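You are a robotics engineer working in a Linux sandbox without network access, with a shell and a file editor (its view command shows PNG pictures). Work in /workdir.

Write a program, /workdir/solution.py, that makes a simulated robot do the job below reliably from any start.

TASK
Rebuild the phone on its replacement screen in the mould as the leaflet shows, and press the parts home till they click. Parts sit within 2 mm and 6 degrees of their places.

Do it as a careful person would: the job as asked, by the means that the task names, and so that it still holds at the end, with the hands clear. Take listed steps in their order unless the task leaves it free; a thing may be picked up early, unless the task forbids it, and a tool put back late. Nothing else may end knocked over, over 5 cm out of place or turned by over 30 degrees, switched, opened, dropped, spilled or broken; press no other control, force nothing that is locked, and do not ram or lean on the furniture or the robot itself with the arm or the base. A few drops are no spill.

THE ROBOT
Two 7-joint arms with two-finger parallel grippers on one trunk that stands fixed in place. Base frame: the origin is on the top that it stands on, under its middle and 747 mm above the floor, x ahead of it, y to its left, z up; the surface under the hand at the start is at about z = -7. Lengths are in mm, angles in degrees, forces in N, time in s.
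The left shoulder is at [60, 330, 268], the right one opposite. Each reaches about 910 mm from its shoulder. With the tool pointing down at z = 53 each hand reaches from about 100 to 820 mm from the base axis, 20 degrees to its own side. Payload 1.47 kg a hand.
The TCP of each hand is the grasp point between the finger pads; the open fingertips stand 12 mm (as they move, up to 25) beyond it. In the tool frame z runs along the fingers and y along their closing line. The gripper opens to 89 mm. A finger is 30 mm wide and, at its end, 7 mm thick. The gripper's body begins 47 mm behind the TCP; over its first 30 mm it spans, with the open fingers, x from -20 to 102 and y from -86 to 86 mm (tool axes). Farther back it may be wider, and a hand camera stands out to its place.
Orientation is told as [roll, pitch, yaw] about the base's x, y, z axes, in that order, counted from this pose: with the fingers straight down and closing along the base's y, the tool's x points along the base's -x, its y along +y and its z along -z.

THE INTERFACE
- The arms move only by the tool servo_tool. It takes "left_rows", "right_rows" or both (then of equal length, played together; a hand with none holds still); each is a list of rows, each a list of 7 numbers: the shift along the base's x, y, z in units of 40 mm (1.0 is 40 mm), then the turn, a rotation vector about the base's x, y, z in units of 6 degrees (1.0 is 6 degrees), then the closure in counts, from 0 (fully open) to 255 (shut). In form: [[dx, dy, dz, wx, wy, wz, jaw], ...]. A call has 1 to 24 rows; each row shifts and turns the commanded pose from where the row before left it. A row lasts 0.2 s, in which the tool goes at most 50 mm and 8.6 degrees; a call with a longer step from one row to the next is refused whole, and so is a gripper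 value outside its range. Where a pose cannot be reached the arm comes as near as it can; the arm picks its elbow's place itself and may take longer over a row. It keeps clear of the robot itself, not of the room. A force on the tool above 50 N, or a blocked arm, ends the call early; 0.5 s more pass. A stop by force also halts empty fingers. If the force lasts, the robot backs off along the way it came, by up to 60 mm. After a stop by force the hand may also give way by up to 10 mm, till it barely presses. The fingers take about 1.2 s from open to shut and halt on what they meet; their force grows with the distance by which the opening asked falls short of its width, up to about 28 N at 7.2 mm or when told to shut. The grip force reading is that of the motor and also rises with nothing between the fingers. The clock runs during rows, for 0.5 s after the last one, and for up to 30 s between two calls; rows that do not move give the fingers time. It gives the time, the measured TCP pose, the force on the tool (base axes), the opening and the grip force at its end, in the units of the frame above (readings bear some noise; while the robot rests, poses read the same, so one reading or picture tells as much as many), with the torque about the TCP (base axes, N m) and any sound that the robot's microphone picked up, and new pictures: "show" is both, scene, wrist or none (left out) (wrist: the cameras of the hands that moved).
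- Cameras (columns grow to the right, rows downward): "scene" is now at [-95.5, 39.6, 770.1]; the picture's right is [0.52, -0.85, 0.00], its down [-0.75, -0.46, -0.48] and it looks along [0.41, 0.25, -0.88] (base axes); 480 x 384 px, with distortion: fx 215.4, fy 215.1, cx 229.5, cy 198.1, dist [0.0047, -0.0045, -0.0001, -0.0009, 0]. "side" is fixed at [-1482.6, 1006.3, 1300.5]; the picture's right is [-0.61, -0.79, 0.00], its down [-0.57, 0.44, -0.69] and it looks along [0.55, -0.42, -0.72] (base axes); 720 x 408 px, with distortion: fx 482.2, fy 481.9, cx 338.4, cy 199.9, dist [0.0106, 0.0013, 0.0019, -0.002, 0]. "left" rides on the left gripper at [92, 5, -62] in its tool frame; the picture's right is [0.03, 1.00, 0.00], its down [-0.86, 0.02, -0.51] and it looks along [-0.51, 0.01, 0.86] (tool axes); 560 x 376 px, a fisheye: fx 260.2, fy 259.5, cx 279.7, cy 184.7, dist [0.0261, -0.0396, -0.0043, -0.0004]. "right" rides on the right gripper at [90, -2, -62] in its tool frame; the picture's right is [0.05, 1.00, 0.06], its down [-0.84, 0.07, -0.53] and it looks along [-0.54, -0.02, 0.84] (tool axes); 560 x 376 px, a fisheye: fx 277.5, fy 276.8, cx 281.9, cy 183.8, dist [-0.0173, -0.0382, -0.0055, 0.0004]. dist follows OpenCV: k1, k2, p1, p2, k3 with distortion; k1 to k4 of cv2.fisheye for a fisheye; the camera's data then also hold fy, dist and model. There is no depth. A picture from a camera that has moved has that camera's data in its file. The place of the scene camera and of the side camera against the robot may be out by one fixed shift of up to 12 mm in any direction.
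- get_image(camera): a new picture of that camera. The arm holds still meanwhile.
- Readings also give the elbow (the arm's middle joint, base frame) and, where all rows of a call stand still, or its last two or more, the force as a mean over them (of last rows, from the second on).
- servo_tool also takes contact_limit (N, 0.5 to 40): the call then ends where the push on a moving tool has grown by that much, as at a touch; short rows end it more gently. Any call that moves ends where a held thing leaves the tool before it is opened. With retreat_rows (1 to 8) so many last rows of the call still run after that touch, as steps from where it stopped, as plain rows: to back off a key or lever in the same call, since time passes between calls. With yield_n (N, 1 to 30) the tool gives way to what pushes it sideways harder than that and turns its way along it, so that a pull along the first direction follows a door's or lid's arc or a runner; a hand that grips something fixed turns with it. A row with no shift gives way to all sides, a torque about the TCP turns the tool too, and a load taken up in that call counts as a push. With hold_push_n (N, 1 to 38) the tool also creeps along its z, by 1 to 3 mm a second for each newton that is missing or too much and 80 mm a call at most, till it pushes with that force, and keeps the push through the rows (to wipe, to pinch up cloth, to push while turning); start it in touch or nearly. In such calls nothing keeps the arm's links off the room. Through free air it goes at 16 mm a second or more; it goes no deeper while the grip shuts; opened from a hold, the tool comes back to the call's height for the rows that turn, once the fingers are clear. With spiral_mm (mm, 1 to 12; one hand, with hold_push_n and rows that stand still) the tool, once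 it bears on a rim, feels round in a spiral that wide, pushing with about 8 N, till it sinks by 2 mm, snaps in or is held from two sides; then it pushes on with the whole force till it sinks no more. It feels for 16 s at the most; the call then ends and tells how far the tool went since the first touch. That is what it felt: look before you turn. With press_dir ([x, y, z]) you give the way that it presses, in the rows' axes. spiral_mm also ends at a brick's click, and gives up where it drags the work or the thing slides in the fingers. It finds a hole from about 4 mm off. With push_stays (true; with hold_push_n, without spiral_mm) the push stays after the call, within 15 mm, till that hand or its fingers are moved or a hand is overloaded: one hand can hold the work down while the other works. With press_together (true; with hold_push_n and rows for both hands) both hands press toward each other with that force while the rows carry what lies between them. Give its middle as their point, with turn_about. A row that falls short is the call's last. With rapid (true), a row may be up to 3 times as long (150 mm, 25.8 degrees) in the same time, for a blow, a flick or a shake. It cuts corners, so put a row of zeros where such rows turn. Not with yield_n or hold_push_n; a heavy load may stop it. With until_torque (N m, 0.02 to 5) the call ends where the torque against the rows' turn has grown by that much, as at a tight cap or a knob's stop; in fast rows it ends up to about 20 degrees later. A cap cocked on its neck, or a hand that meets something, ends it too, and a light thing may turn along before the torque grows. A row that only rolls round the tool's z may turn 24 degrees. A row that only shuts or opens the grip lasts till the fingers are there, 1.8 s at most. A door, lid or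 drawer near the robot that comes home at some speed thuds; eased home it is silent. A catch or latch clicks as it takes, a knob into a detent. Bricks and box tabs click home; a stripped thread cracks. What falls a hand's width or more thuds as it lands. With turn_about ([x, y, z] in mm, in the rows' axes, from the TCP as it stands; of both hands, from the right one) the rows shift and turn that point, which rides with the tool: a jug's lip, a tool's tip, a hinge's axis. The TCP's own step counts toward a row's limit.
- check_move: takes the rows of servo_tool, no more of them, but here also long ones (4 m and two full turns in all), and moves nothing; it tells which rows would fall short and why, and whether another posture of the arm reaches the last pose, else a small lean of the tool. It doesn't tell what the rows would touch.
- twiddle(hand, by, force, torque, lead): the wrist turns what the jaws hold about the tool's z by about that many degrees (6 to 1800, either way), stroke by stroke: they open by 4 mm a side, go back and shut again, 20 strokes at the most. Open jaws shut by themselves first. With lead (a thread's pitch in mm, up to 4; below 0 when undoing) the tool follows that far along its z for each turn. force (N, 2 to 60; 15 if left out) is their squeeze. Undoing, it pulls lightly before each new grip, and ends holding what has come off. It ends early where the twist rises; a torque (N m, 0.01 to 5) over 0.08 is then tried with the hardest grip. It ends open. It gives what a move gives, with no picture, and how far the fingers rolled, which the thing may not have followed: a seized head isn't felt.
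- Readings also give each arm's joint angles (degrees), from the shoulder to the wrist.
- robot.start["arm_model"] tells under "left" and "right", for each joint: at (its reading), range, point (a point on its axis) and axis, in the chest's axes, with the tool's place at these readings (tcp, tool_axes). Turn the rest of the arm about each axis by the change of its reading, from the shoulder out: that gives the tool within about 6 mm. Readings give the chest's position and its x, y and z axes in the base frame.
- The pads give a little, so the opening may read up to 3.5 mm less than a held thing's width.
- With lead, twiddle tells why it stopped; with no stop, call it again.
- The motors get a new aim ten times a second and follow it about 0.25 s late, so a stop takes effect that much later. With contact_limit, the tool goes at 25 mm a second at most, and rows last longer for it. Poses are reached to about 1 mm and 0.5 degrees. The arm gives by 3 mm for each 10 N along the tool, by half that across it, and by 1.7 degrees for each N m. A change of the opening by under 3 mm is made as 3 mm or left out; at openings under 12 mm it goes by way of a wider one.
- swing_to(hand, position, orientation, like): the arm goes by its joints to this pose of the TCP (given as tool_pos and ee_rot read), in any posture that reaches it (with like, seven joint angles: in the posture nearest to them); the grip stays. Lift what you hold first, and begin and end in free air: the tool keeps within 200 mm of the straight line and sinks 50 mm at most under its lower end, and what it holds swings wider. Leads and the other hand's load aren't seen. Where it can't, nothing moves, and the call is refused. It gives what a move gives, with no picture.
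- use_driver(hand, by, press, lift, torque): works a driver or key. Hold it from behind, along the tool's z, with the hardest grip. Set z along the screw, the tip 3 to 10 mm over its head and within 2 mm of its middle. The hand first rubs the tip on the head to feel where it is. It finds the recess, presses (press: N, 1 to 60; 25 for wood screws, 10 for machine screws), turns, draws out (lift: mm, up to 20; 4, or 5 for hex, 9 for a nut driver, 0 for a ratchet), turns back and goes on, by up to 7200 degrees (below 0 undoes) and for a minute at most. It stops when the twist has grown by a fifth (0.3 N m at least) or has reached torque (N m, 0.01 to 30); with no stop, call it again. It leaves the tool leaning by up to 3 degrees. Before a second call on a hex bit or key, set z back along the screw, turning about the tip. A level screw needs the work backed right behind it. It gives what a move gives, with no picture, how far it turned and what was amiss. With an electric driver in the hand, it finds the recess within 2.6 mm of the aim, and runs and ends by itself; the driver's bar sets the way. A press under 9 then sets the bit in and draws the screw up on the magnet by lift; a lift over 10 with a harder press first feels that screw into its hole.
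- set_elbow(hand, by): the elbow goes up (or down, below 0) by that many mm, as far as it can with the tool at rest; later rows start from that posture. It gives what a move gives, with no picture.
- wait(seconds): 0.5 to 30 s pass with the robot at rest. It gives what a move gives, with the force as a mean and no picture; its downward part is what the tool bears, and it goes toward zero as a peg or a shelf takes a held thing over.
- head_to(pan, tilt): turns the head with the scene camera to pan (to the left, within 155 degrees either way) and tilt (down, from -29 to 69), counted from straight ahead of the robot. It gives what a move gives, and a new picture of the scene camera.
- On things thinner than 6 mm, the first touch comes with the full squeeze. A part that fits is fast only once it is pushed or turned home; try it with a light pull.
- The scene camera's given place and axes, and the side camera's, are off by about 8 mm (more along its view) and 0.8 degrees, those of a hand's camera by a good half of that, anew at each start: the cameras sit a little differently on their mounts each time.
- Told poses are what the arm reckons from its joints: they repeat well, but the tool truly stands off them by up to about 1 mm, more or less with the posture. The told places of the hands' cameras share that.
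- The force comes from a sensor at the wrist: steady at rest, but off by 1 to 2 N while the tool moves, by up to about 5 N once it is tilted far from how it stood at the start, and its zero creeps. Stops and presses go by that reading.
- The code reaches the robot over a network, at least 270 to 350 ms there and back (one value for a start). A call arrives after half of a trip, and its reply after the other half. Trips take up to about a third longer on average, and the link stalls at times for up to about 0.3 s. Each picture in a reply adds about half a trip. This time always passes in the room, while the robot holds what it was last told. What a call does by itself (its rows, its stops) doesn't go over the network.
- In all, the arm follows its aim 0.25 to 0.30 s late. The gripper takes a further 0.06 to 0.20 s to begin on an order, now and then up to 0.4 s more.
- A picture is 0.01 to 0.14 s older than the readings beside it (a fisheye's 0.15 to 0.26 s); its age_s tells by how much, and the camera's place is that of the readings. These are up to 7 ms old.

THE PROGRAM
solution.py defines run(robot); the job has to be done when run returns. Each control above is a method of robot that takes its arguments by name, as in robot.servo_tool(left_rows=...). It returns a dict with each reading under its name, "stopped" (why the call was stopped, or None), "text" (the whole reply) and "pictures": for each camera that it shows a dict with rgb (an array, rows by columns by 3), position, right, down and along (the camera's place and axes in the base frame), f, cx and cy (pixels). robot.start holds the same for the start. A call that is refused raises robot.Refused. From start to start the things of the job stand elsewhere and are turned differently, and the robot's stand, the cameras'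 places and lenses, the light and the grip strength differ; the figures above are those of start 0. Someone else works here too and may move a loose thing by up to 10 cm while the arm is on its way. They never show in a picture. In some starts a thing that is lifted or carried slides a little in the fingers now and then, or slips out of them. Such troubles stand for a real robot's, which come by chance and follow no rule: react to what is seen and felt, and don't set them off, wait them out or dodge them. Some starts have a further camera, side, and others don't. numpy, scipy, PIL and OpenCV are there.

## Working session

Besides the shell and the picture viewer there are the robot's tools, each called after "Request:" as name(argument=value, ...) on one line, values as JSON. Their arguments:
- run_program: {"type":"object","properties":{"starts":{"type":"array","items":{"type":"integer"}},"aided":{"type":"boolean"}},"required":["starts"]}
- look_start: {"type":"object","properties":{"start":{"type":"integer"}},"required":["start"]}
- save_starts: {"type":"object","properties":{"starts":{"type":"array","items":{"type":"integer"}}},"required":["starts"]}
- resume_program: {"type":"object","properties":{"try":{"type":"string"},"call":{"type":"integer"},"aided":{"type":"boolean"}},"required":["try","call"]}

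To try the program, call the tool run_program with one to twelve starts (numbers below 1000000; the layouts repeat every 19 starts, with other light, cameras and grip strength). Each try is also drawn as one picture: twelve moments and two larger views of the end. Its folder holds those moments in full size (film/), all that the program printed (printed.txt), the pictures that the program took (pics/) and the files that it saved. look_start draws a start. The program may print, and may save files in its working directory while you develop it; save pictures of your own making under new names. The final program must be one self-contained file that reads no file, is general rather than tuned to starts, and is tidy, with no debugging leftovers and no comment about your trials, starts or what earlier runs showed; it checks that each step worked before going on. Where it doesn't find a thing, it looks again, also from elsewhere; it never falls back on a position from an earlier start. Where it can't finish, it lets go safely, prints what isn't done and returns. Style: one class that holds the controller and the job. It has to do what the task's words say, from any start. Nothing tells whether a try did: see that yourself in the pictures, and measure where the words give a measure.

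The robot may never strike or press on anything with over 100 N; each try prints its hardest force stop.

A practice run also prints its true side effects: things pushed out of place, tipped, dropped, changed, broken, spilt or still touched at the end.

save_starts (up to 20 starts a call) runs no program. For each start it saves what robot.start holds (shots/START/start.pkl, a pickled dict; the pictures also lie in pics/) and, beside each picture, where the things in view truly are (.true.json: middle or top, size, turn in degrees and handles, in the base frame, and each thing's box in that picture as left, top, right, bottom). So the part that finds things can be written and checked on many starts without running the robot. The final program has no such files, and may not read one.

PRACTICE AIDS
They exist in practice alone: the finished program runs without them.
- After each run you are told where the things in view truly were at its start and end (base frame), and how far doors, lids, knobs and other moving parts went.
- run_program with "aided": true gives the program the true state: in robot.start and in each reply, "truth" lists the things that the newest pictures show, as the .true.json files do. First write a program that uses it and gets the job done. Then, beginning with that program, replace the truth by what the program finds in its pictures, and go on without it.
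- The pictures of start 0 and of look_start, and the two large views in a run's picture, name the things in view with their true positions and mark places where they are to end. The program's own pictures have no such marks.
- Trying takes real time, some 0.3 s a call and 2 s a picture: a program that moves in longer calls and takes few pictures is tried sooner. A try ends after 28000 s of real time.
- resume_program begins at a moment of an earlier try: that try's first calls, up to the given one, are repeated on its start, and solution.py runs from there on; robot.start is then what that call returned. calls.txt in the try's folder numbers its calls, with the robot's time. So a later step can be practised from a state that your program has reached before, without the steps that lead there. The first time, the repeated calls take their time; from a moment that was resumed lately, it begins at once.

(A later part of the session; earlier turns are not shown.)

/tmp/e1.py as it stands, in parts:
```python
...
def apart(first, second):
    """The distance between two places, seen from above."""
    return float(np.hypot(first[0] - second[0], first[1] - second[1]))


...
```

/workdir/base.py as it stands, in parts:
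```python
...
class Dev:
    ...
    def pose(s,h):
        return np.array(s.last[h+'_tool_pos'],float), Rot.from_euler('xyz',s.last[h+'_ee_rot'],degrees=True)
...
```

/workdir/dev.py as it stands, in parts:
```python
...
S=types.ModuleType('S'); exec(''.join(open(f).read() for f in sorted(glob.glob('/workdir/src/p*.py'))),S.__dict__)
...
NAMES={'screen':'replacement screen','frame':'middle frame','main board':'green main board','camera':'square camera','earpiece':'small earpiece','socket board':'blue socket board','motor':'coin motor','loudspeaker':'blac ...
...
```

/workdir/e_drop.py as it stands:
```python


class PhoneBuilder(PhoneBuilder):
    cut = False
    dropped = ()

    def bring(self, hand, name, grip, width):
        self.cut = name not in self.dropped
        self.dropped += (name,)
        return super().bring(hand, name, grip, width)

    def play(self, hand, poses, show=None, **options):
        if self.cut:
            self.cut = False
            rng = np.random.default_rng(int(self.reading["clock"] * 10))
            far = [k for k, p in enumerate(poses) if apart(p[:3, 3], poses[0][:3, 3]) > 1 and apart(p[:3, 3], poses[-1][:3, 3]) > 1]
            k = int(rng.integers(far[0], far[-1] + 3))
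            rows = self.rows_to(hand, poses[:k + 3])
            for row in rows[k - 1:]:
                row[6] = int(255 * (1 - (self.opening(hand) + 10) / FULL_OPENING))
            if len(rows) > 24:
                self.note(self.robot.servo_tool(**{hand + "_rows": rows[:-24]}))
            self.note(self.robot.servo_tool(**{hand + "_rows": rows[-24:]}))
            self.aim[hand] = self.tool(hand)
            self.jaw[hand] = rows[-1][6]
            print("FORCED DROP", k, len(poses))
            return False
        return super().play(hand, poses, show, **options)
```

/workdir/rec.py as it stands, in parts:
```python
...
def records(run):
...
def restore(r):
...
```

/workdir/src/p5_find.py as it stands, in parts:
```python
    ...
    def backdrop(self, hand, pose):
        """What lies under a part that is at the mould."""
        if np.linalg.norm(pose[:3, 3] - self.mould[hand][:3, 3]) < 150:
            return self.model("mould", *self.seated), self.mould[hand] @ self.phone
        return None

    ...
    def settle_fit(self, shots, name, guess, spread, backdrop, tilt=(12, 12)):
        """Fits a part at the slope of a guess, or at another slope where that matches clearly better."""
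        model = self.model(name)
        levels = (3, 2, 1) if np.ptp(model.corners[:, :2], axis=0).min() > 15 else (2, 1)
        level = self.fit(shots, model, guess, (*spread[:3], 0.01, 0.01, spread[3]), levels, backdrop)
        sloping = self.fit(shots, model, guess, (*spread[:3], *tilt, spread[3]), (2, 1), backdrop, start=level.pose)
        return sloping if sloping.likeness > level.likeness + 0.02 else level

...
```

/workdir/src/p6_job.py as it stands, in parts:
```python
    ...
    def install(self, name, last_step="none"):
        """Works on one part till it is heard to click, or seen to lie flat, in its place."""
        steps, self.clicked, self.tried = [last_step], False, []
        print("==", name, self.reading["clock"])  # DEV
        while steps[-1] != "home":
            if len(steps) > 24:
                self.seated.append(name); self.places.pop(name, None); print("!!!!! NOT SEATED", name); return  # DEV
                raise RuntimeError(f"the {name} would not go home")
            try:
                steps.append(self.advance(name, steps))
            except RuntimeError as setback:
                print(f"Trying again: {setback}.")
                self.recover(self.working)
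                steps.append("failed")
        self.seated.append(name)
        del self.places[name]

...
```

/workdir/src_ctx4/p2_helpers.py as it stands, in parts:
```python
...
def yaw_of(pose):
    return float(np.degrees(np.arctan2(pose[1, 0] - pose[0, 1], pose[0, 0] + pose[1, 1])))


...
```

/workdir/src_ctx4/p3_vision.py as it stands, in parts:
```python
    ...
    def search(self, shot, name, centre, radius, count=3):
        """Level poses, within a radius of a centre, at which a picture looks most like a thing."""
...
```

```bash
cd /workdir && cat > u26.py <<'EOF'
from rec import *
A=records('036_start2'); n='shield'
for i,r in enumerate(A):
    if r['tag']=='survey': print(i,r['hand'],r['centre'].round(),r['shots'][0]['tool'][:3,3].round(),round(S.yaw_of(r['shots'][0]['tool'])))
for i in (88,89):
    r=A[i]; 
    j=min((j for j in range(8) if A[j]['tag']=='survey'),key=lambda j:S.apart(A[j]['centre'],r['centre']))
    B,(e,)=restore(A[j]); B,(s,)=restore(r); t=time.time()
    P=B.search(s,n,np.r_[r['centre'][:2],r['mould'][2,3]+S.TRAY],170,4,e)
    print(i,j,[(round(p.score,2),round(p.bonus,2),*p.pose[:2,3].round().tolist()) for p in P],time.time()-t)
    print([round(B.settle_fit([s],n,p.pose,(4,4,4,12),B.backdrop(r['hand'],p.pose)).likeness,2) for p in P],time.time()-t)
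# the survey again on all recorded runs
for run in sorted(glob.glob('runs/036*')):
    A=records(os.path.basename(run)); best={}; T={}
    for r in [r for r in A[:8] if r['tag']=='survey']:
        B,(s,)=restore(r)
        for t in r['truth']: T[t['name']]=t
        for n in S.ORDER:
            if best.get(n,(0,))[0]<.88:
                for p in B.search(s,n,r['centre'],164,1):
                    if p.score>best.get(n,(0,))[0]: best[n]=(p.score,p.pose)
    print(run,[(n[:4],round(best[n][0],2),round(S.apart(best[n][1][:3,3],T[NAMES[n]]['centre'])) if NAMES[n] in T else '?') for n in best])
EOF
python3 u26.py
```

```text
2 left [267. 226.  10.] [276. 221. 179.] 153
3 left [274.  56.  10.] [279.  48. 179.] 128
4 right [ 280. -344.   10.] [ 289. -344.  180.] 176
5 right [ 285. -514.   10.] [ 292. -521.  180.] 141
82 right [280. -81.  11.] [289. -86. 181.] 149
83 right [ 280. -162.   10.] [ 288. -168.  180.] 139
84 left [174. 303.  10.] [269. 280. 180.] 167
85 left [330. 307.  11.] [340. 306. 180.] 175
86 left [183. 155.  11.] [188. 146. 180.] 125
87 left [333. 157.  11.] [342. 152. 181.] 148
88 left [185.   5.  11.] [188.  -5. 181.] 111
89 left [335.   7.  11.] [341.  -1. 180.] 130
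90 right [ 187. -145.   11.] [ 193. -138.  180.] -124
91 right [ 336. -143.   10.] [ 344. -137.  179.] -146
92 right [ 190. -297.   10.] [ 268. -276.  180.] -166
93 right [ 340. -293.   10.] [ 350. -291.  179.] -173
94 right [ 193. -447.   10.] [ 222. -471.  179.] 139
95 right [ 343. -443.   10.] [ 353. -446.  180.] 158
96 right [ 197. -597.   10.] [ 201. -606.  180.] 117
97 right [ 347. -593.   10.] [ 355. -600.  179.] 137
113 right [ 300. -336.   10.] [ 310. -336.  179.] 179
114 right [ 302. -416.   10.] [ 311. -419.  180.] 160
119 right [ 275. -104.   10.] [269. -97. 180.] -54
120 right [ 277. -184.   10.] [ 273. -175.  180.] -68
121 left [175. 303.  10.] [269. 282. 179.] 167
122 left [330. 307.  11.] [340. 307. 180.] 174
123 left [183. 155.  11.] [188. 146. 180.] 125
124 left [333. 157.  11.] [341. 152. 180.] 148
125 left [185.   5.  11.] [188.  -5. 181.] 111
126 left [335.   7.  11.] [342.  -1. 181.] 130
127 right [ 187. -145.   11.] [ 193. -138.  180.] -124
128 right [ 336. -142.   10.] [ 345. -137.  180.] -145
129 right [ 190. -296.   10.] [ 268. -275.  180.] -165
130 right [ 340. -292.   10.] [ 350. -291.  179.] -173
131 right [ 194. -446.   10.] [ 222. -471.  179.] 139
132 right [ 344. -442.   10.] [ 354. -446.  180.] 158
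133 right [ 198. -596.   10.] [ 202. -605.  180.] 118
134 right [ 348. -592.   10.] [ 356. -599.  180.] 138
136 right [ 271. -108.   10.] [ 280. -113.  180.] 146
137 right [ 273. -188.   10.] [ 280. -194.  180.] 135
138 left [174. 304.  10.] [269. 282. 180.] 167
139 left [330. 307.  11.] [340. 306. 180.] 175
140 left [183. 155.  11.] [188. 147. 181.] 125
141 left [333. 157.  11.] [341. 151. 181.] 147
142 left [185.   5.  11.] [188.  -4. 180.] 111
143 left [335.   7.  11.] [341.  -1. 181.] 131
144 right [ 187. -145.   11.] [ 193. -137.  180.] -124
145 right [ 336. -142.   10.] [ 345. -137.  180.] -145
146 right [ 190. -296.   10.] [ 268. -276.  179.] -165
147 right [ 340. -292.   10.] [ 350. -291.  179.] -172
148 right [ 194. -446.   10.] [ 222. -470.  180.] 139
149 right [ 344. -442.   10.] [ 354. -446.  179.] 158
150 right [ 199. -596.   10.] [ 203. -605.  180.] 117
151 right [ 348. -592.   10.] [ 356. -599.  180.] 137
153 right [ 222. -501.   10.] [ 229. -508.  180.] 134
154 right [ 224. -581.   10.] [ 230. -590.  180.] 123
155 left [174. 304.  10.] [269. 282. 180.] 167
156 left [330. 307.  11.] [340. 306. 180.] 175
157 left [183. 155.  11.] [188. 146. 181.] 125
158 left [333. 157.  11.] [342. 151. 181.] 147
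159 left [185.   5.  11.] [188.  -5. 181.] 111
160 left [335.   7.  11.] [342.  -1. 180.] 130
161 right [ 187. -145.   11.] [ 192. -138.  181.] -125
162 right [ 336. -142.   10.] [ 345. -136.  180.] -146
163 right [ 190. -296.   10.] [ 268. -276.  179.] -166
164 right [ 340. -292.   10.] [ 351. -290.  180.] -172
165 right [ 194. -446.   10.] [ 222. -470.  180.] 139
166 right [ 344. -442.   10.] [ 354. -445.  180.] 158
167 right [ 199. -596.   10.] [ 203. -606.  180.] 117
168 right [ 348. -592.   10.] [ 356. -599.  180.] 138
170 right [ 346. -511.   10.] [ 353. -503.  179.] -132
171 right [ 348. -591.   10.] [ 357. -585.  180.] -144
172 left [174. 304.  10.] [270. 282. 180.] 167
173 left [330. 307.  11.] [340. 306. 180.] 175
174 left [183. 155.  11.] [188. 147. 181.] 125
175 left [333. 157.  11.] [341. 151. 180.] 147
176 left [185.   5.  11.] [188.  -5. 180.] 111
177 left [335.   7.  11.] [341.  -1. 181.] 130
178 right [ 187. -145.   11.] [ 193. -137.  181.] -124
179 right [ 336. -142.   10.] [ 345. -136.  180.] -146
180 right [ 190. -296.   10.] [ 268. -276.  180.] -165
181 right [ 340. -292.   10.] [ 351. -291.  180.] -172
182 right [ 194. -446.   10.] [ 222. -471.  180.] 139
183 right [ 344. -442.   10.] [ 354. -446.  180.] 159
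184 right [ 199. -596.   10.] [ 203. -605.  180.] 118
185 right [ 348. -592.   10.] [ 356. -599.  180.] 138
187 right [213. -24.  10.] [222. -28. 179.] 164
188 right [ 215. -104.   10.] [ 225. -108.  179.] 157
189 left [174. 304.  10.] [269. 281. 179.] 167
190 left [330. 307.  11.] [340. 306. 180.] 175
191 left [183. 155.  11.] [188. 146. 180.] 125
192 left [333. 157.  11.] [341. 152. 181.] 148
193 left [185.   5.  11.] [188.  -5. 181.] 111
194 left [335.   7.  11.] [341.  -1. 181.] 130
195 right [ 187. -145.   11.] [ 192. -138.  180.] -125
196 right [ 336. -142.   10.] [ 344. -136.  179.] -146
197 right [ 190. -296.   10.] [ 269. -276.  180.] -165
198 right [ 340. -292.   10.] [ 350. -292.  180.] -172
199 right [ 194. -446.   10.] [ 222. -470.  180.] 139
200 right [ 344. -442.   10.] [ 354. -446.  180.] 158
201 right [ 199. -596.   10.] [ 203. -605.  180.] 117
202 right [ 348. -592.   10.] [ 356. -598.  180.] 138
204 left [229. 278.  10.] [264. 266. 180.] 163
205 left [235. 198.  11.] [243. 192. 181.] 143
206 left [180. 304.  11.] [270. 285. 181.] 168
207 left [330. 307.  11.] [340. 306. 180.] 175
208 left [183. 155.  11.] [189. 146. 181.] 125
209 left [333. 157.  11.] [341. 152. 180.] 148
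210 left [185.   5.  11.] [188.  -5. 181.] 111
211 left [335.   7.  11.] [342.  -1. 181.] 130
212 right [ 187. -145.   11.] [ 193. -137.  181.] -124
213 right [ 336. -142.   10.] [ 345. -137.  179.] -146
214 right [ 190. -296.   10.] [ 268. -275.  180.] -166
215 right [ 340. -292.   10.] [ 351. -291.  180.] -173
216 right [ 194. -446.   10.] [ 223. -471.  180.] 139
217 right [ 344. -442.   10.] [ 354. -446.  179.] 159
218 right [ 199. -596.   10.] [ 203. -605.  180.] 118
219 right [ 348. -592.   10.] [ 356. -598.  180.] 138
88 3 [(1.12, 0.3, 242.0, 153.0), (1.06, 0.3, 164.0, 95.0), (1.05, 0.3, 183.0, 75.0), (1.01, 0.3, 162.0, 130.0)] 2.953986167907715
[0.87, 0.79, 0.79, 0.89] 3.204193592071533
89 3 [(1.05, 0.3, 278.0, -50.0), (1.04, 0.3, 238.0, 145.0), (1.0, 0.3, 265.0, -117.0), (0.97, 0.3, 179.0, 73.0)] 3.008547782897949
[0.89, 0.77, 0.79, 0.81] 3.378653049468994
runs/036_start0 [('scre', 0.9, 3), ('fram', 0.79, 2), ('main', 0.88, 2), ('came', 0.91, 3), ('earp', 0.85, 1), ('moto', 0.92, 2), ('loud', 0.8, 3), ('batt', 0.94, 3), ('shie', 0.92, 2), ('cove', 0.83, 2), ('sock', 0.65, 3)]
runs/036_start13 [('scre', 0.8, 1), ('fram', 0.81, 3), ('main', 0.82, 1), ('came', 0.92, 0), ('earp', 0.88, 1), ('moto', 0.96, 0), ('loud', 0.92, 1), ('batt', 0.89, 1), ('shie', 0.82, 1), ('cove', 0.58, 14), ('sock', 0.93, 1)]
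runs/036_start18 [('scre', 0.86, 3), ('fram', 0.88, 1), ('main', 0.9, 2), ('came', 0.77, 3), ('earp', 0.92, 1), ('sock', 0.91, 1), ('moto', 0.95, 1), ('loud', 0.97, 2), ('batt', 0.96, 2), ('shie', 0.93, 4), ('cove', 0.91, 2)]
runs/036_start2 [('scre', 0.93, 1), ('fram', 0.88, 2), ('main', 0.92, 0), ('came', 0.84, 2), ('earp', 0.94, 1), ('sock', 0.9, 1), ('moto', 0.96, 0), ('loud', 0.95, 0), ('batt', 0.95, 0), ('shie', 0.91, 0), ('cove', 0.92, 1)]
runs/036_start3 [('scre', 0.92, 1), ('fram', 0.81, 3), ('main', 0.88, 1), ('came', 0.84, 2), ('earp', 0.86, 1), ('sock', 0.75, 1), ('moto', 0.94, 0), ('loud', 0.91, 1), ('batt', 0.88, 2), ('shie', 0.91, 0), ('cove', 0.61, 2)]
runs/036_start9 [('scre', 0.93, 2), ('fram', 0.93, 2), ('main', 0.93, 1), ('came', 0.92, 1), ('earp', 0.91, 2), ('sock', 0.84, 2), ('moto', 0.87, 1), ('loud', 0.89, 1), ('batt', 0.9, 1), ('shie', 0.89, 1), ('cove', 0.81, 4)]
```

```bash
cd /workdir && sed -i 's/self.cut = name not in self.dropped/self.cut = name not in self.dropped and int(self.reading["clock"] * 10) % 3 > 0/' e_drop.py && sed -i 's/if len(steps) > 24:/if len(steps) > 16:/' src/p6_job.py && cat src/p*.py e_drop.py > solution.py; python3 -m py_compile solution.py
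```

```text
(no output)
```

Request:
run_program(starts=[9,2,13,18], aided=true)

```text
start 9: the simulator could not run this start; take another

start 2: the simulator could not run this start; take another

start 13: the simulator could not run this start; take another

start 18: the simulator could not run this start; take another
```

```bash
cd /workdir; ls -d runs/03[5-9]* ; ls -la runs/037* 2>/dev/null | head -40; df -h /workdir /tmp | cat; du -sh runs
```

```text
runs/035_start2
runs/036_start0
runs/036_start13
runs/036_start18
runs/036_start2
runs/036_start3
runs/036_start9
Filesystem      Size  Used Avail Use% Mounted on
/dev/vda        252G  2.6G   79G   4% /
/dev/vda        252G  2.6G   79G   4% /
946M	runs
```

Request:
run_program(starts=[28,21,32,37], aided=true)

```text
start 28: the program ran to its end; ended at 7694 s after 2081 calls; force stops 0; side effects: none; picture: runs/038_start28/film.png
truly, at the start (base frame, mm): replacement screen middle [357.0, 187.0, 11.0], turned 38.0 degrees; small earpiece middle [220.0, -326.0, 12.0], turned -82.0 degrees; coin motor middle [217.0, -382.0, 12.0], turned -84.0 degrees; middle frame middle [310.0, 268.0, 12.0], turned -134.0 degrees; green main board middle [313.0, -304.0, 11.0], turned -95.0 degrees; square camera middle [304.0, -399.0, 13.0], turned -93.0 degrees; blue socket board middle [222.0, -269.0, 11.0], turned 85.0 degrees; black loudspeaker middle [228.0, -203.0, 12.0], turned -89.0 degrees; flat battery middle [319.0, -217.0, 12.0], turned 86.0 degrees; steel shield middle [309.0, -351.0, 11.0], turned -94.0 degrees; blue rear cover middle [248.0, 343.0, 9.0], turned 34.0 degrees; leaflet middle [544.0, -41.0, 128.0], turned -90.0 degrees; component rest middle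 [266.0, -295.0, 3.0], turned -93.0 degrees; shell rest middle [305.0, 267.0, 3.0], turned -55.0 degrees
truly, at the end (base frame, mm): replacement screen middle [289.0, -5.0, 18.0], turned -88.0 degrees; small earpiece middle [236.0, -338.0, 3.0], turned 156.0 degrees; coin motor middle [242.0, -285.0, 3.0], turned -40.0 degrees; middle frame middle [289.0, -5.0, 21.0], turned -88.0 degrees; green main board middle [291.0, -45.0, 22.0], turned -87.0 degrees; square camera middle [298.0, -115.0, -2.0], turned -170.0 degrees; blue socket board middle [293.0, 41.0, 22.0], turned -90.0 degrees; black loudspeaker middle [293.0, 41.0, 24.0], turned -87.0 degrees; flat battery middle [289.0, 2.0, 23.0], turned -88.0 degrees; steel shield middle [290.0, -38.0, 24.0], turned -87.0 degrees; blue rear cover middle [289.0, -5.0, 25.0], turned -88.0 degrees
Trying again: the screen did not get to the mould.
Trying again: the camera did not get to the mould.
Trying again: the fingers missed the camera.
!!!!! NOT SEATED camera
Trying again: the earpiece did not get to the mould.
!!!!! NOT SEATED earpiece
Trying again: the motor did not get to the mould.
!!!!! NOT SEATED motor
Trying again: the loudspeaker did not get to the mould.
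Trying again: the battery did not get to the mould.
Trying again: something is in the way of the earpiece.
Trying again: something is in the way of the earpiece.
Trying again: something is in the way of the earpiece.
Trying again: the left hand does not get to its place.
!!!!! NOT SEATED earpiece
!!!!! NOT SEATED motor
Trying again: the cover did not get to the mould.
END 7694.2 11

start 21: the program ran to its end; ended at 6496 s after 1852 calls; force stops 4, the hardest at 111 N; side effects: none; picture: runs/038_start21/film.png
truly, at the start (base frame, mm): replacement screen middle [301.0, -339.0, 12.0], turned -173.0 degrees; small earpiece middle [330.0, 107.0, 13.0], turned 45.0 degrees; coin motor middle [325.0, 224.0, 13.0], turned 41.0 degrees; middle frame middle [308.0, -434.0, 12.0], turned -173.0 degrees; green main board middle [247.0, 149.0, 12.0], turned 36.0 degrees; square camera middle [380.0, 153.0, 14.0], turned -117.0 degrees; blue socket board middle [280.0, 60.0, 12.0], turned 19.0 degrees; black loudspeaker middle [229.0, 6.0, 13.0], turned 71.0 degrees; flat battery middle [170.0, 77.0, 14.0], turned 47.0 degrees; steel shield middle [284.0, 188.0, 12.0], turned 33.0 degrees; blue rear cover middle [317.0, -525.0, 9.0], turned -176.0 degrees; battery carton middle [583.0, 223.0, 90.0], turned -98.0 degrees; battery carton middle [584.0, 232.0, 52.0], turned -104.0 degrees; battery carton middle [583.0, 223.0, 15.0], turned -97.0 degrees; leaflet middle [599.0, -155.0, 123.0], turned -90.0 degrees; component rest middle [271.0, 113.0, 4.0], turned 45.0 degrees
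truly, at the end (base frame, mm): replacement screen middle [277.0, -143.0, 18.0], turned -89.0 degrees; small earpiece middle [277.0, -195.0, 22.0], turned -89.0 degrees; coin motor middle [256.0, -97.0, 22.0], turned 63.0 degrees; middle frame middle [277.0, -143.0, 21.0], turned -89.0 degrees; green main board middle [277.0, -183.0, 22.0], turned -89.0 degrees; square camera middle [294.0, -193.0, 23.0], turned -180.0 degrees; blue socket board middle [259.0, 25.0, 3.0], turned -2.0 degrees; black loudspeaker middle [282.0, -96.0, 22.0], turned -89.0 degrees; flat battery middle [276.0, -137.0, 24.0], turned -90.0 degrees; steel shield middle [277.0, -177.0, 24.0], turned -89.0 degrees; blue rear cover middle [277.0, -143.0, 25.0], turned -89.0 degrees
Trying again: the screen did not get to the mould.
Trying again: the main board did not get to the mould.
Trying again: the earpiece did not get to the mould.
!!!!! NOT SEATED earpiece
Trying again: the socket board did not get to the mould.
Trying again: the fingers missed the socket board.
Trying again: the fingers missed the socket board.
Trying again: the fingers missed the socket board.
Trying again: the fingers missed the socket board.
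Trying again: the fingers missed the socket board.
Trying again: the fingers missed the socket board.
Trying again: the fingers missed the socket board.
Trying again: something is in the way of the socket board.
!!!!! NOT SEATED socket board
Trying again: the motor did not get to the mould.
Trying again: the loudspeaker did not get to the mould.
Trying again: the loudspeaker did not get to the mould.
!!!!! NOT SEATED loudspeaker
Trying again: the battery did not get to the mould.
!!!!! NOT SEATED earpiece
END 6496.3 11

start 32: the program ran to its end; ended at 4610 s after 1297 calls; force stops 0; side effects: none; picture: runs/038_start32/film.png
truly, at the start (base frame, mm): replacement screen middle [257.0, 383.0, 6.0], turned -7.0 degrees; small earpiece middle [219.0, -52.0, 8.0], turned -85.0 degrees; coin motor middle [224.0, -108.0, 8.0], turned -71.0 degrees; middle frame middle [234.0, 484.0, 7.0], turned 17.0 degrees; green main board middle [298.0, -17.0, 8.0], turned -85.0 degrees; square camera middle [305.0, -113.0, 9.0], turned -63.0 degrees; blue socket board middle [210.0, 68.0, 8.0], turned -67.0 degrees; black loudspeaker middle [211.0, 10.0, 8.0], turned -74.0 degrees; flat battery middle [292.0, 70.0, 9.0], turned -90.0 degrees; steel shield middle [303.0, -67.0, 8.0], turned 86.0 degrees; blue rear cover middle [207.0, 578.0, 4.0], turned -164.0 degrees; leaflet middle [470.0, 100.0, 118.0], turned -86.0 degrees; component rest middle [257.0, -15.0, -1.0], turned -85.0 degrees
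truly, at the end (base frame, mm): replacement screen middle [187.0, 232.0, 14.0], turned -93.0 degrees; coin motor middle [168.0, 281.0, 18.0], turned -92.0 degrees; middle frame middle [187.0, 232.0, 17.0], turned -93.0 degrees; green main board middle [185.0, 191.0, 18.0], turned -93.0 degrees; blue socket board middle [195.0, 280.0, 18.0], turned -91.0 degrees; black loudspeaker middle [195.0, 280.0, 20.0], turned -93.0 degrees; flat battery middle [187.0, 239.0, 20.0], turned -94.0 degrees; steel shield middle [189.0, 200.0, 20.0], turned -94.0 degrees; blue rear cover middle [287.0, 434.0, 7.0], turned -124.0 degrees
Trying again: the screen did not get to the mould.
Trying again: the frame did not get to the mould.
Trying again: the camera did not get to the mould.
Trying again: the camera is no longer seen where it was.
Trying again: the camera is no longer seen where it was.
Trying again: the fingers missed the camera.
Trying again: the fingers missed the camera.
!!!!! NOT SEATED camera
Trying again: the motor did not get to the mould.
Trying again: the loudspeaker did not get to the mould.
Trying again: the battery did not get to the mould.
Trying again: the shield did not get to the mould.
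Trying again: something is in the way of the shield.
Trying again: the shield did not get to the mould.
!!!!! NOT SEATED shield
!!!!! NOT SEATED earpiece
Trying again: the cover did not get to the mould.
Trying again: something is in the way of the cover.
Trying again: something is in the way of the cover.
Trying again: something is in the way of the cover.
Trying again: something is in the way of the cover.
Trying again: something is in the way of the cover.
Trying again: something is in the way of the cover.
Trying again: something is in the way of the cover.
Trying again: something is in the way of the cover.
Trying again: something is in the way of the cover.
Trying again: something is in the way of the cover.
Trying again: something is in the way of the cover.
!!!!! NOT SEATED cover
END 4609.8 11

start 37: the program ran to its end; ended at 7718 s after 2038 calls; force stops 0; side effects: rb rest b was pushed out of place; picture: runs/038_start37/film.png
truly, at the start (base frame, mm): replacement screen middle [210.0, -246.0, 16.0], turned -161.0 degrees; small earpiece middle [268.0, 327.0, 16.0], turned 99.0 degrees; coin motor middle [259.0, 387.0, 16.0], turned 89.0 degrees; middle frame middle [200.0, -142.0, 16.0], turned 0.0 degrees; green main board middle [179.0, 289.0, 16.0], turned 100.0 degrees; square camera middle [163.0, 386.0, 17.0], turned 102.0 degrees; blue socket board middle [278.0, 258.0, 16.0], turned -99.0 degrees; black loudspeaker middle [288.0, 194.0, 16.0], turned -73.0 degrees; flat battery middle [193.0, 198.0, 17.0], turned 96.0 degrees; steel shield middle [172.0, 329.0, 16.0], turned -72.0 degrees; blue rear cover middle [230.0, -348.0, 13.0], turned 4.0 degrees; battery carton middle [578.0, 453.0, 95.0], turned -53.0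 degrees; battery carton middle [573.0, 461.0, 56.0], turned -59.0 degrees; leaflet middle [538.0, -45.0, 123.0], turned -94.0 degrees; battery carton middle [578.0, 453.0, 18.0], turned -52.0 degrees; component rest middle [228.0, 285.0, 7.0], turned 99.0 degrees
truly, at the end (base frame, mm): replacement screen middle [281.0, 13.0, 22.0], turned -86.0 degrees; middle frame middle [281.0, 13.0, 25.0], turned -86.0 degrees; green main board middle [282.0, 222.0, 19.0], turned 38.0 degrees; blue socket board middle [298.0, 139.0, 0.0], turned -79.0 degrees; black loudspeaker middle [312.0, 76.0, 36.0], turned 76.0 degrees; flat battery middle [221.0, 174.0, 33.0], turned -118.0 degrees; steel shield middle [263.0, 250.0, 24.0], turned -101.0 degrees; blue rear cover middle [280.0, 12.0, 35.0], turned -86.0 degrees
the main board.
Trying again: the fingers missed the main board.
Trying again: the fingers missed the main board.
Trying again: the fingers missed the main board.
Trying again: the fingers missed the main board.
Trying again: something is in the way of the main board.
Trying again: something is in the way of the main board.
!!!!! NOT SEATED main board
Trying again: the left hand cannot take the camera to its seat.
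Trying again: the socket board did not get to the mould.
Trying again: something is in the way of the socket board.
Trying again: something is in the way of the socket board.
Trying again: something is in the way of the socket board.
Trying again: the fingers missed the socket board.
Trying again: the fingers missed the socket board.
Trying again: the fingers missed the socket board.
Trying again: something is in the way of the socket board.
!!!!! NOT SEATED socket board
Trying again: the motor did not get to the mould.
Trying again: the right hand does not get to its place.
Trying again: the right hand does not get to its place.
Trying again: the right hand does not get to its place.
Trying again: the right hand does not get to its place.
!!!!! NOT SEATED loudspeaker
Trying again: the battery did not get to the mould.
!!!!! NOT SEATED battery
Trying again: the left hand does not get to its place.
Trying again: the right hand does not get to its place.
Trying again: the left hand does not get to its place.
Trying again: the left hand does not get to its place.
Trying again: something is in the way of the shield.
Trying again: something is in the way of the shield.
Trying again: something is in the way of the shield.
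Trying again: the fingers missed the shield.
!!!!! NOT SEATED shield
Trying again: the right hand was stopped: stopped in row 2 (right hand): the held thing left the tool; the commanded pose is now the measured one.
!!!!! NOT SEATED motor
Trying again: the cover did not get to the mould.
Trying again: something is in the way of the cover.
Trying again: something is in the way of the cover.
Trying again: something is in the way of the cover.
Trying again: something is in the way of the cover.
Trying again: something is in the way of the cover.
Trying again: something is in the way of the cover.
Trying again: something is in the way of the cover.
Trying again: something is in the way of the cover.
Trying again: something is in the way of the cover.
Trying again: something is in the way of the cover.
!!!!! NOT SEATED cover
END 7717.5 11
```

```bash
cd /workdir; cat lg.sh; grep -n -i -E "force|blocked" runs/038_start21/log.txt | grep -v "touch" | grep -v FORCED | cut -c1-250 | head -20; wc -l runs/038*/log.txt
```

```text
#!/bin/bash
# lg.sh RUN [from-part] [to-part]
f=$(ls -d /workdir/runs/$1)/log.txt
sed -E 's/ +\| [0-9.]+ (stopped: )?touch.*//; s/ +\| [0-9.]+ / |/; s/  +/ /g; s/\[ /[/g; s/ \]/]/g; s/off guess //; s/(^| |\[|-)0\./\1./g' $f | grep -v '^\s*$' | awk -v a="== $2" -v b="== $3" 'BEGIN{p=(a=="== ")} b!="== "&&index($0,b)==1{p=0} a!="== "&&index($0,a)==1{p=1} p' | cut -c1-${W:-200}
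189:  last look 0.76 1.0 [-0.24 -0.32  0.02]      | 2740.9 stopped in row 2 (right hand): the force on the tool passed its limit at 50 N (the readings are from after the stop); the commanded pose is now the measured one
195:  last look 0.72 1.0 [-0.02 -0.07 -0.02]      | 2771.0 stopped in row 2 (right hand): the force on the tool passed its limit at 111 N (the readings are from after the stop); the commanded pose is now the measured one
214:  last look 0.9 1.0 [-0.18  0.04 -0.  ]      | 3019.0 stopped in row 2 (left hand): the force on the tool passed its limit at 78 N (the readings are from after the stop); the commanded pose is now the measured one
219:  last look 0.86 1.0 [-0.02  0.22  0.03]      | 3049.2 stopped in row 2 (left hand): the force on the tool passed its limit at 72 N (the readings are from after the stop); the commanded pose is now the measured one
   447 runs/038_start21/log.txt
   508 runs/038_start28/log.txt
   400 runs/038_start32/log.txt
   568 runs/038_start37/log.txt
  1923 total
```

```bash
cd /workdir && W=170 ./lg.sh 038_start21 "" "motor" | grep -v "^ sighting" | sed 's/locate [a-z ]*\(left\|right\)/L \1/' | head -215
```

```text
scene [278. -160. 15.] -89 .94
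cal left [.95, .92, .94, .95, .94, .93] [276.16 -143.65 17.09] -88.95 [2.37 6.07 -4.05 -.73 -.11 .14] .9985 .86
cal right [.95, .94, .95, .9, .94, .92] [275.92 -143.55 16.81] -89.34 [2.46 -1.72 6.78 -.55 .1 .01] .9941 .85
survey {'screen': (0.96, 301, -338, -173), 'frame': (0.92, 308, -433, -173), 'main board': (0.91, 247, 149, 38), 'camera': (0.83, 380, 156, 64), 'earpiece': (0.96, 329, 1
== screen 190.9
 L right [.9, .28] [.7 .2 . . . -.5] z -6.86
 way right (0, 0, 0, 0, 0, 0, .0, 0) .2 risk .0 r 240 285
 last look .86 1.0 [-.09 .03 -.05] grip False [-.27 .55 -.41] 56.7 56.7 [.5 .3 .8]
FORCED DROP 13 24
Trying again: the screen did not get to the mould.
 L right [.89, .34, .89] [.1 .2 -.2 -10.6 -3.2 .1] z -13.0
 way right (1, 0, 0, 0, 3, 0, .0, 3) 2.6 risk .0 r 281 297
 last look .87 1.0 [.09 -.04 -.03] grip True [-3.54 1.5 2.02] 56.7 56.7 [1.8 -1.2 11.4]
 held .77 .98 [-3.96 -.08 .46 . -. -.14] phone [. . .] put 0 False [-.05 -.15 -.29] fall .0
 L right [.84, .05] [.1 .1 -1. . -. -.1] z .02
 offset [-.19 -.06 .02 . . -.13] phone [. . .]
 touch ('right', 0) 0 .0 .6 pressed [-1. -2. 11.] [.65 .45 .3] False
 L right [.85, .05] [-.1 -.1 .1 . . -.] z .11
 offset [-.24 -.06 .11 . . -.15] phone [. . .]
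== frame 339.2
 L right [.87, .22] [.2 .8 -.3 . -. -.8] z -7.01
 way right (0, 0, 0, 0, 0, 0, .0, 0) .3 risk .0 r 269 285
 last look .84 1.0 [-.06 .1 -.06] grip False [.14 .02 -.37] 56.7 56.7 [.8 .1 .5]
 held .79 .98 [.2 -.03 -.23 . -. -.15] phone [. . .] put 0 True [-.08 -.15 2.18] fall .0
 L right [.86, .41] [-.1 -.2 .3 . . .2] z 3.35
 offset [-.21 -.07 1.27 . . .16] phone [. . .]
 touch ('right', 0) 0 .0 -.22 |heard: snap
pressed [-3. -1. 21.] [-.48 .61 -1.62] True
 L right [.85, .39] [.2 .4 -1. . . -.1] z 2.31
 offset [-.03 .1 .22 . . .05] phone [. . .]
== main board 424.4
 L right [.86, .14] [.7 -.3 .9 -. -. -1.4] z -6.1
 way right (0, 180, 0, 0, 0, 0, 5.6, 0) 3.7 risk .0 r 502 270
 last look .76 1.0 [-.13 .06 .02] grip False [.24 -.78 .44] 50.7 51.1 [.6 .3 .4]
FORCED DROP 18 29
Trying again: the main board did not get to the mould.
 L right [.83, .17] [.5 .2 .4 2.1 4.2 .6] z 5.75
 way right (1, 180, 0, 0, 0, 0, 4.0, 0) 2.6 risk .0 r 327 272
 last look .69 .89 [-.2 -.32 .12] grip True [-.71 1.07 2.63] 18.5 17.5 [1.7 -2.5 6.1]
 held .71 .72 [.29 -.84 -.06 .33 -.65 -.22] phone [.2 .07 .06] put 0 True [-.8 -.36 1.12] fall 1.3
 L right [.83, .24] [.2 -.6 -.2 -. . -.2] z 4.21
 offset [.3 -.07 .93 -. . -.05] phone [.01 .1 .08]
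 touch ('right', 2) 0 .0 1.99 |heard: snap
pressed [-3. -1. 24.] [.83 .41 .39] True
 L right [.86, .21] [-.4 . -1.3 . . -.] z 2.98
 offset [.02 .01 -.3 -. . -.1] phone [-.07 .09 .08]
== camera 562.4
 L right [.9, .79] [-3.2 -1. .7 . -. -.] z -6.12
 way right (0, 0, 0, 270, 0, 0, 4.3, 0) 3.2 risk .0 r 579 270
 last look .76 1.0 [-.31 -.11 -.02] grip False [.11 -.02 .71] 10.4 10.8 [-.1 -1.3 3.1]
 held .57 .77 [.81 .07 -.01 -. . .03] phone [-.07 .09 .08] put 0 False [-.08 .18 .04] fall 3.6
 L right [.85, .73] [-.6 -. 1.1 . . -.7] z 5.24
 offset [-.31 .11 1.96 -. -. -.76] phone [-.12 .02 .12]
 touch ('right', 0) 0 .0 1.8 |heard: snap
pressed [. . 10.] [.2 -.03 .3] True
 L right [.86, .73] [-.7 .5 -1.4 4.7 8.8 -.3] z 3.84
 offset [-.87 .67 .56 4.77 8.76 -1.15] phone [-.11 .01 .12]
== earpiece 657.6
 L right [.93, .32] [-1.1 -1.1 .6 . -. -4.3] z -6.22
 way right (0, 180, 0, 0, 0, 0, 4.2, 0) 2.6 risk .0 r 513 252
 last look .94 1.0 [.04 -.07 .01] grip False [.19 .15 -.21] 7.0 6.6 [.7 .3 .4]
FORCED DROP 10 29
Trying again: the earpiece did not get to the mould.
 L left [.7, .23, .69, .38, .69, .37] [.1 .3 -6.2 . -. .4] z -21.57
 way left (0, 0, 0, 0, 0, 0, 4.2, 0) 2.7 risk .0 r 413 567
 last look .68 1.0 [-.02 -.12 -.02] grip True [-.25 -.26 .85] 7.0 6.6 [-.6 1.5 5.]
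 held .32 .55 [-.02 .31 .02 . . -.01] phone [-.11 .01 .12] put 0 False [.19 .2 -.02] fall 3.3
 L left [.35, .02, .19, .27, .27, .27] [.5 .4 -1.6 -. . .3] z 3.08
 L left [-.03, .06, .24, .1, .22, .21] [1. -5.3 -8.3 . . 64.8] z -5.76
 L right [.06, .06, .24, .09, .15, .17] [-12.6 9.5 .6 . -. -107.6] z -14.25
 L left [.11, .21, .49, .49] [-7.3 1. 7.2 -. -. 5.9] z -7.47
 L left [.26, .22, .41, .19, .41, .31] [6. -26.1 -4.9 . -. -115.] z -20.62
 L right [.05, .03, .2, .2, .16, .15] [-5.6 -2.4 8.3 . -. 25.4] z -6.16
 L right [.04, -.02, .42, .24, .28, .4] [-2. 31.5 -1.2 -4.7 -1.9 -34.1] z -15.26
 L right [.34, .21, .35, .34] [.9 -.2 -3.6 -. . 2.1] z -18.36
 L right [.51, .38, .49, .5, .48, .47] [-1.1 1.1 -3.7 -. -. 14.3] z -18.75
 L right [.36, .17, .34, .34] [.4 .1 -4.5 -. . 2.4] z -19.11
 L right [.33, .21, .33, .36] [.7 .4 -3.3 -. . 2.] z -18.04
 L left [-.05, -.05, .43, .36, .43, .38] [-7.8 .8 7.7 -. . 7.1] z -6.94
 L right [.42, .33, .43, .32, .39, .45] [-.3 -1.2 -5.5 . . .9] z -20.35
 L right [.13, .29, .17, .19] [.1 2.2 3.9 -8.9 .9 91.3] z -11.28
!!!!! NOT SEATED earpiece
== socket board 2408.8
 L right [.9, .24] [-.2 -.8 .4 . -. -3.6] z -6.44
 way right (0, 180, 0, 0, 0, 0, 5.6, 0) 3.5 risk .0 r 447 322
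 last look .72 1.0 [.05 .32 .04] grip False [-.19 .42 -.27] 34.6 34.6 [.4 .4 -.7]
FORCED DROP 11 27
Trying again: the socket board did not get to the mould.
 L right [.9, .22] [.1 .3 .4 . -. .4] z -15.17
 way right (1, 180, 0, 0, 0, 0, 5.6, 0) 2.8 risk .0 r 416 322
 last look .73 1.0 [-.14 .2 .11] grip True [-.95 1.03 3.31] 17.1 .0 [.3 .1 5.8]
Trying again: the fingers missed the socket board.
 |stopped in row 3 (right hand): the held thing left the tool; the commanded pose is now the measured one
 L right [.08, .19, .9, .9, .1] [-6.4 .8 -. . -. .6] z -15.18
 way right (1, 180, 10, 0, 0, 0, 5.6, 0) 5.0 risk 1.5 r 405 315
 last look .79 1.0 [-.16 .2 .16] grip True [-.17 -.37 3.23] 17.1 .0 [-1.5 .6 5.9]
Trying again: the fingers missed the socket board.
 |stopped in row 3 (right hand): the held thing left the tool; the commanded pose is now the measured one
 L right [.9, .25] [-.5 . -.2 . -. -.1] z -15.39
 way right (1, 180, 0, 0, 0, 0, 5.6, 0) 7.3 risk 4.5 r 413 322
 touch ('right', 2) 0 .0 .58 slid [17.4 .8 -.] [13.2 1.2 -.1 .2] [.2 5.5 4.3]
 L right [.16, -.02, .91, .91, .24] [-.8 16.5 .1 . -. .1] z -15.28
 L right [.9, .25] [. . . . -. .5] z -15.62
 way right (1, 180, 0, 0, 0, 0, 5.6, 0) 2.8 risk .0 r 413 322
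 last look .76 1.0 [-.24 -.32 .02] |stopped in row 2 (right hand): the force on the tool passed its limit at 50 N (the readings are from after the stop); the commanded po
grip True [.17 .49 3.77] 17.1 .0 [-1.7 1.8 2.1]
Trying again: the fingers missed the socket board.
 |stopped in row 3 (right hand): the held thing left the tool; the commanded pose is now the measured one
 L right [.91, .27] [-5.8 -.3 .3 . -. -.7] z -15.35
 way right (1, 180, 0, 0, 0, 0, 5.6, 0) 5.8 risk 3.0 r 410 322
 last look .72 1.0 [-.02 -.07 -.02] |stopped in row 2 (right hand): the force on the tool passed its limit at 111 N (the readings are from after the stop); the commanded 
grip True [-1.16 -.36 3.8] 17.1 .0 [-.1 1.1 -.1]
Trying again: the fingers missed the socket board.
 |stopped in row 3 (right hand): the held thing left the tool; the commanded pose is now the measured one
 L left [.9, .22] [.6 .4 .4 . -. -.1] z -15.38
 way left (1, 0, 0, 0, 0, 0, 5.6, 0) 5.8 risk 3.0 r 366 481
 last look .9 1.0 [-.12 -.05 .02] grip True [-.21 .7 3.01] 17.2 .0 [-2.8 .7 9.6]
Trying again: the fingers missed the socket board.
 |stopped in row 3 (left hand): the held thing left the tool; the commanded pose is now the measured one
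 L left [.13, .1, .9, .1, .9, .12] [7.4 -.1 -.3 . -. 3.2] z -15.66
 way left (1, 0, -10, 0, 0, 0, 5.6, 0) 8.0 risk 4.5 r 379 476
 touch ('left', 0) 0 .0 .71 slid [-14.3 -8.4 -.] [-13.9 -8.3 -.2 .] [-1.9 1.8 4.5]
 L left [.12, .15, .9, .9] [-8.5 14. .3 -. -. -.2] z -15.35
 L left [.9, .24] [.5 . .5 . -. .7] z -15.45
 way left (1, 0, 0, 0, 0, 0, 5.6, 0) 2.8 risk .0 r 371 481
 last look .9 1.0 [-.18 .04 -.] |stopped in row 2 (left hand): the force on the tool passed its limit at 78 N (the readings are from after the stop); the commanded pose i
grip True [-.05 -.76 3.38] 17.2 .0 [-.6 -.1 .7]
Trying again: the fingers missed the socket board.
 L left [.11, .15, .89, .89, .25] [-6.6 -.6 .3 . -. .8] z -15.19
 way left (1, 180, 0, 0, 0, 0, 5.6, 0) 5.3 risk 1.5 r 368 481
 last look .86 1.0 [-.02 .22 .03] |stopped in row 2 (left hand): the force on the tool passed its limit at 72 N (the readings are from after the stop); the commanded pose
 |stopped in row 2 (left hand): the held thing left the tool; the commanded pose is now the measured one
grip True [.25 1.02 3.31] 17.2 .0 [-1.3 . 1.4]
Trying again: the fingers missed the socket board.
 L left [.12, .22, .9, .22, .9, .28] [-6.7 -. .2 -. . -1.3] z -14.94
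 way left (1, 0, 10, 0, 0, 0, 5.6, 0) 6.5 risk 3.0 r 356 485
 last look .9 1.0 [-.11 -.22 .02] Trying again: something is in the way of the socket board.
 L left [.89, .23] [-. .1 -.6 . -. -.1] z -15.52
 way left (1, 180, -10, 0, 0, 0, 5.6, 0) 9.1 risk 4.5 r 356 485
 touch ('left', 0) 0 .0 .48 slid [.6 -9.7 -.] [.5 -9.7 -.4 -.2] [-2.6 .3 3.9]
 L left [-.03, -.04, .9, .9] [-9.9 -.5 .3 . -. -.] z -15.26
 L right [.04, .07, .08, .09, .07] [-1. .1 .4 -2.8 -9. -175.1] z -14.36
!!!!! NOT SEATED socket board
```

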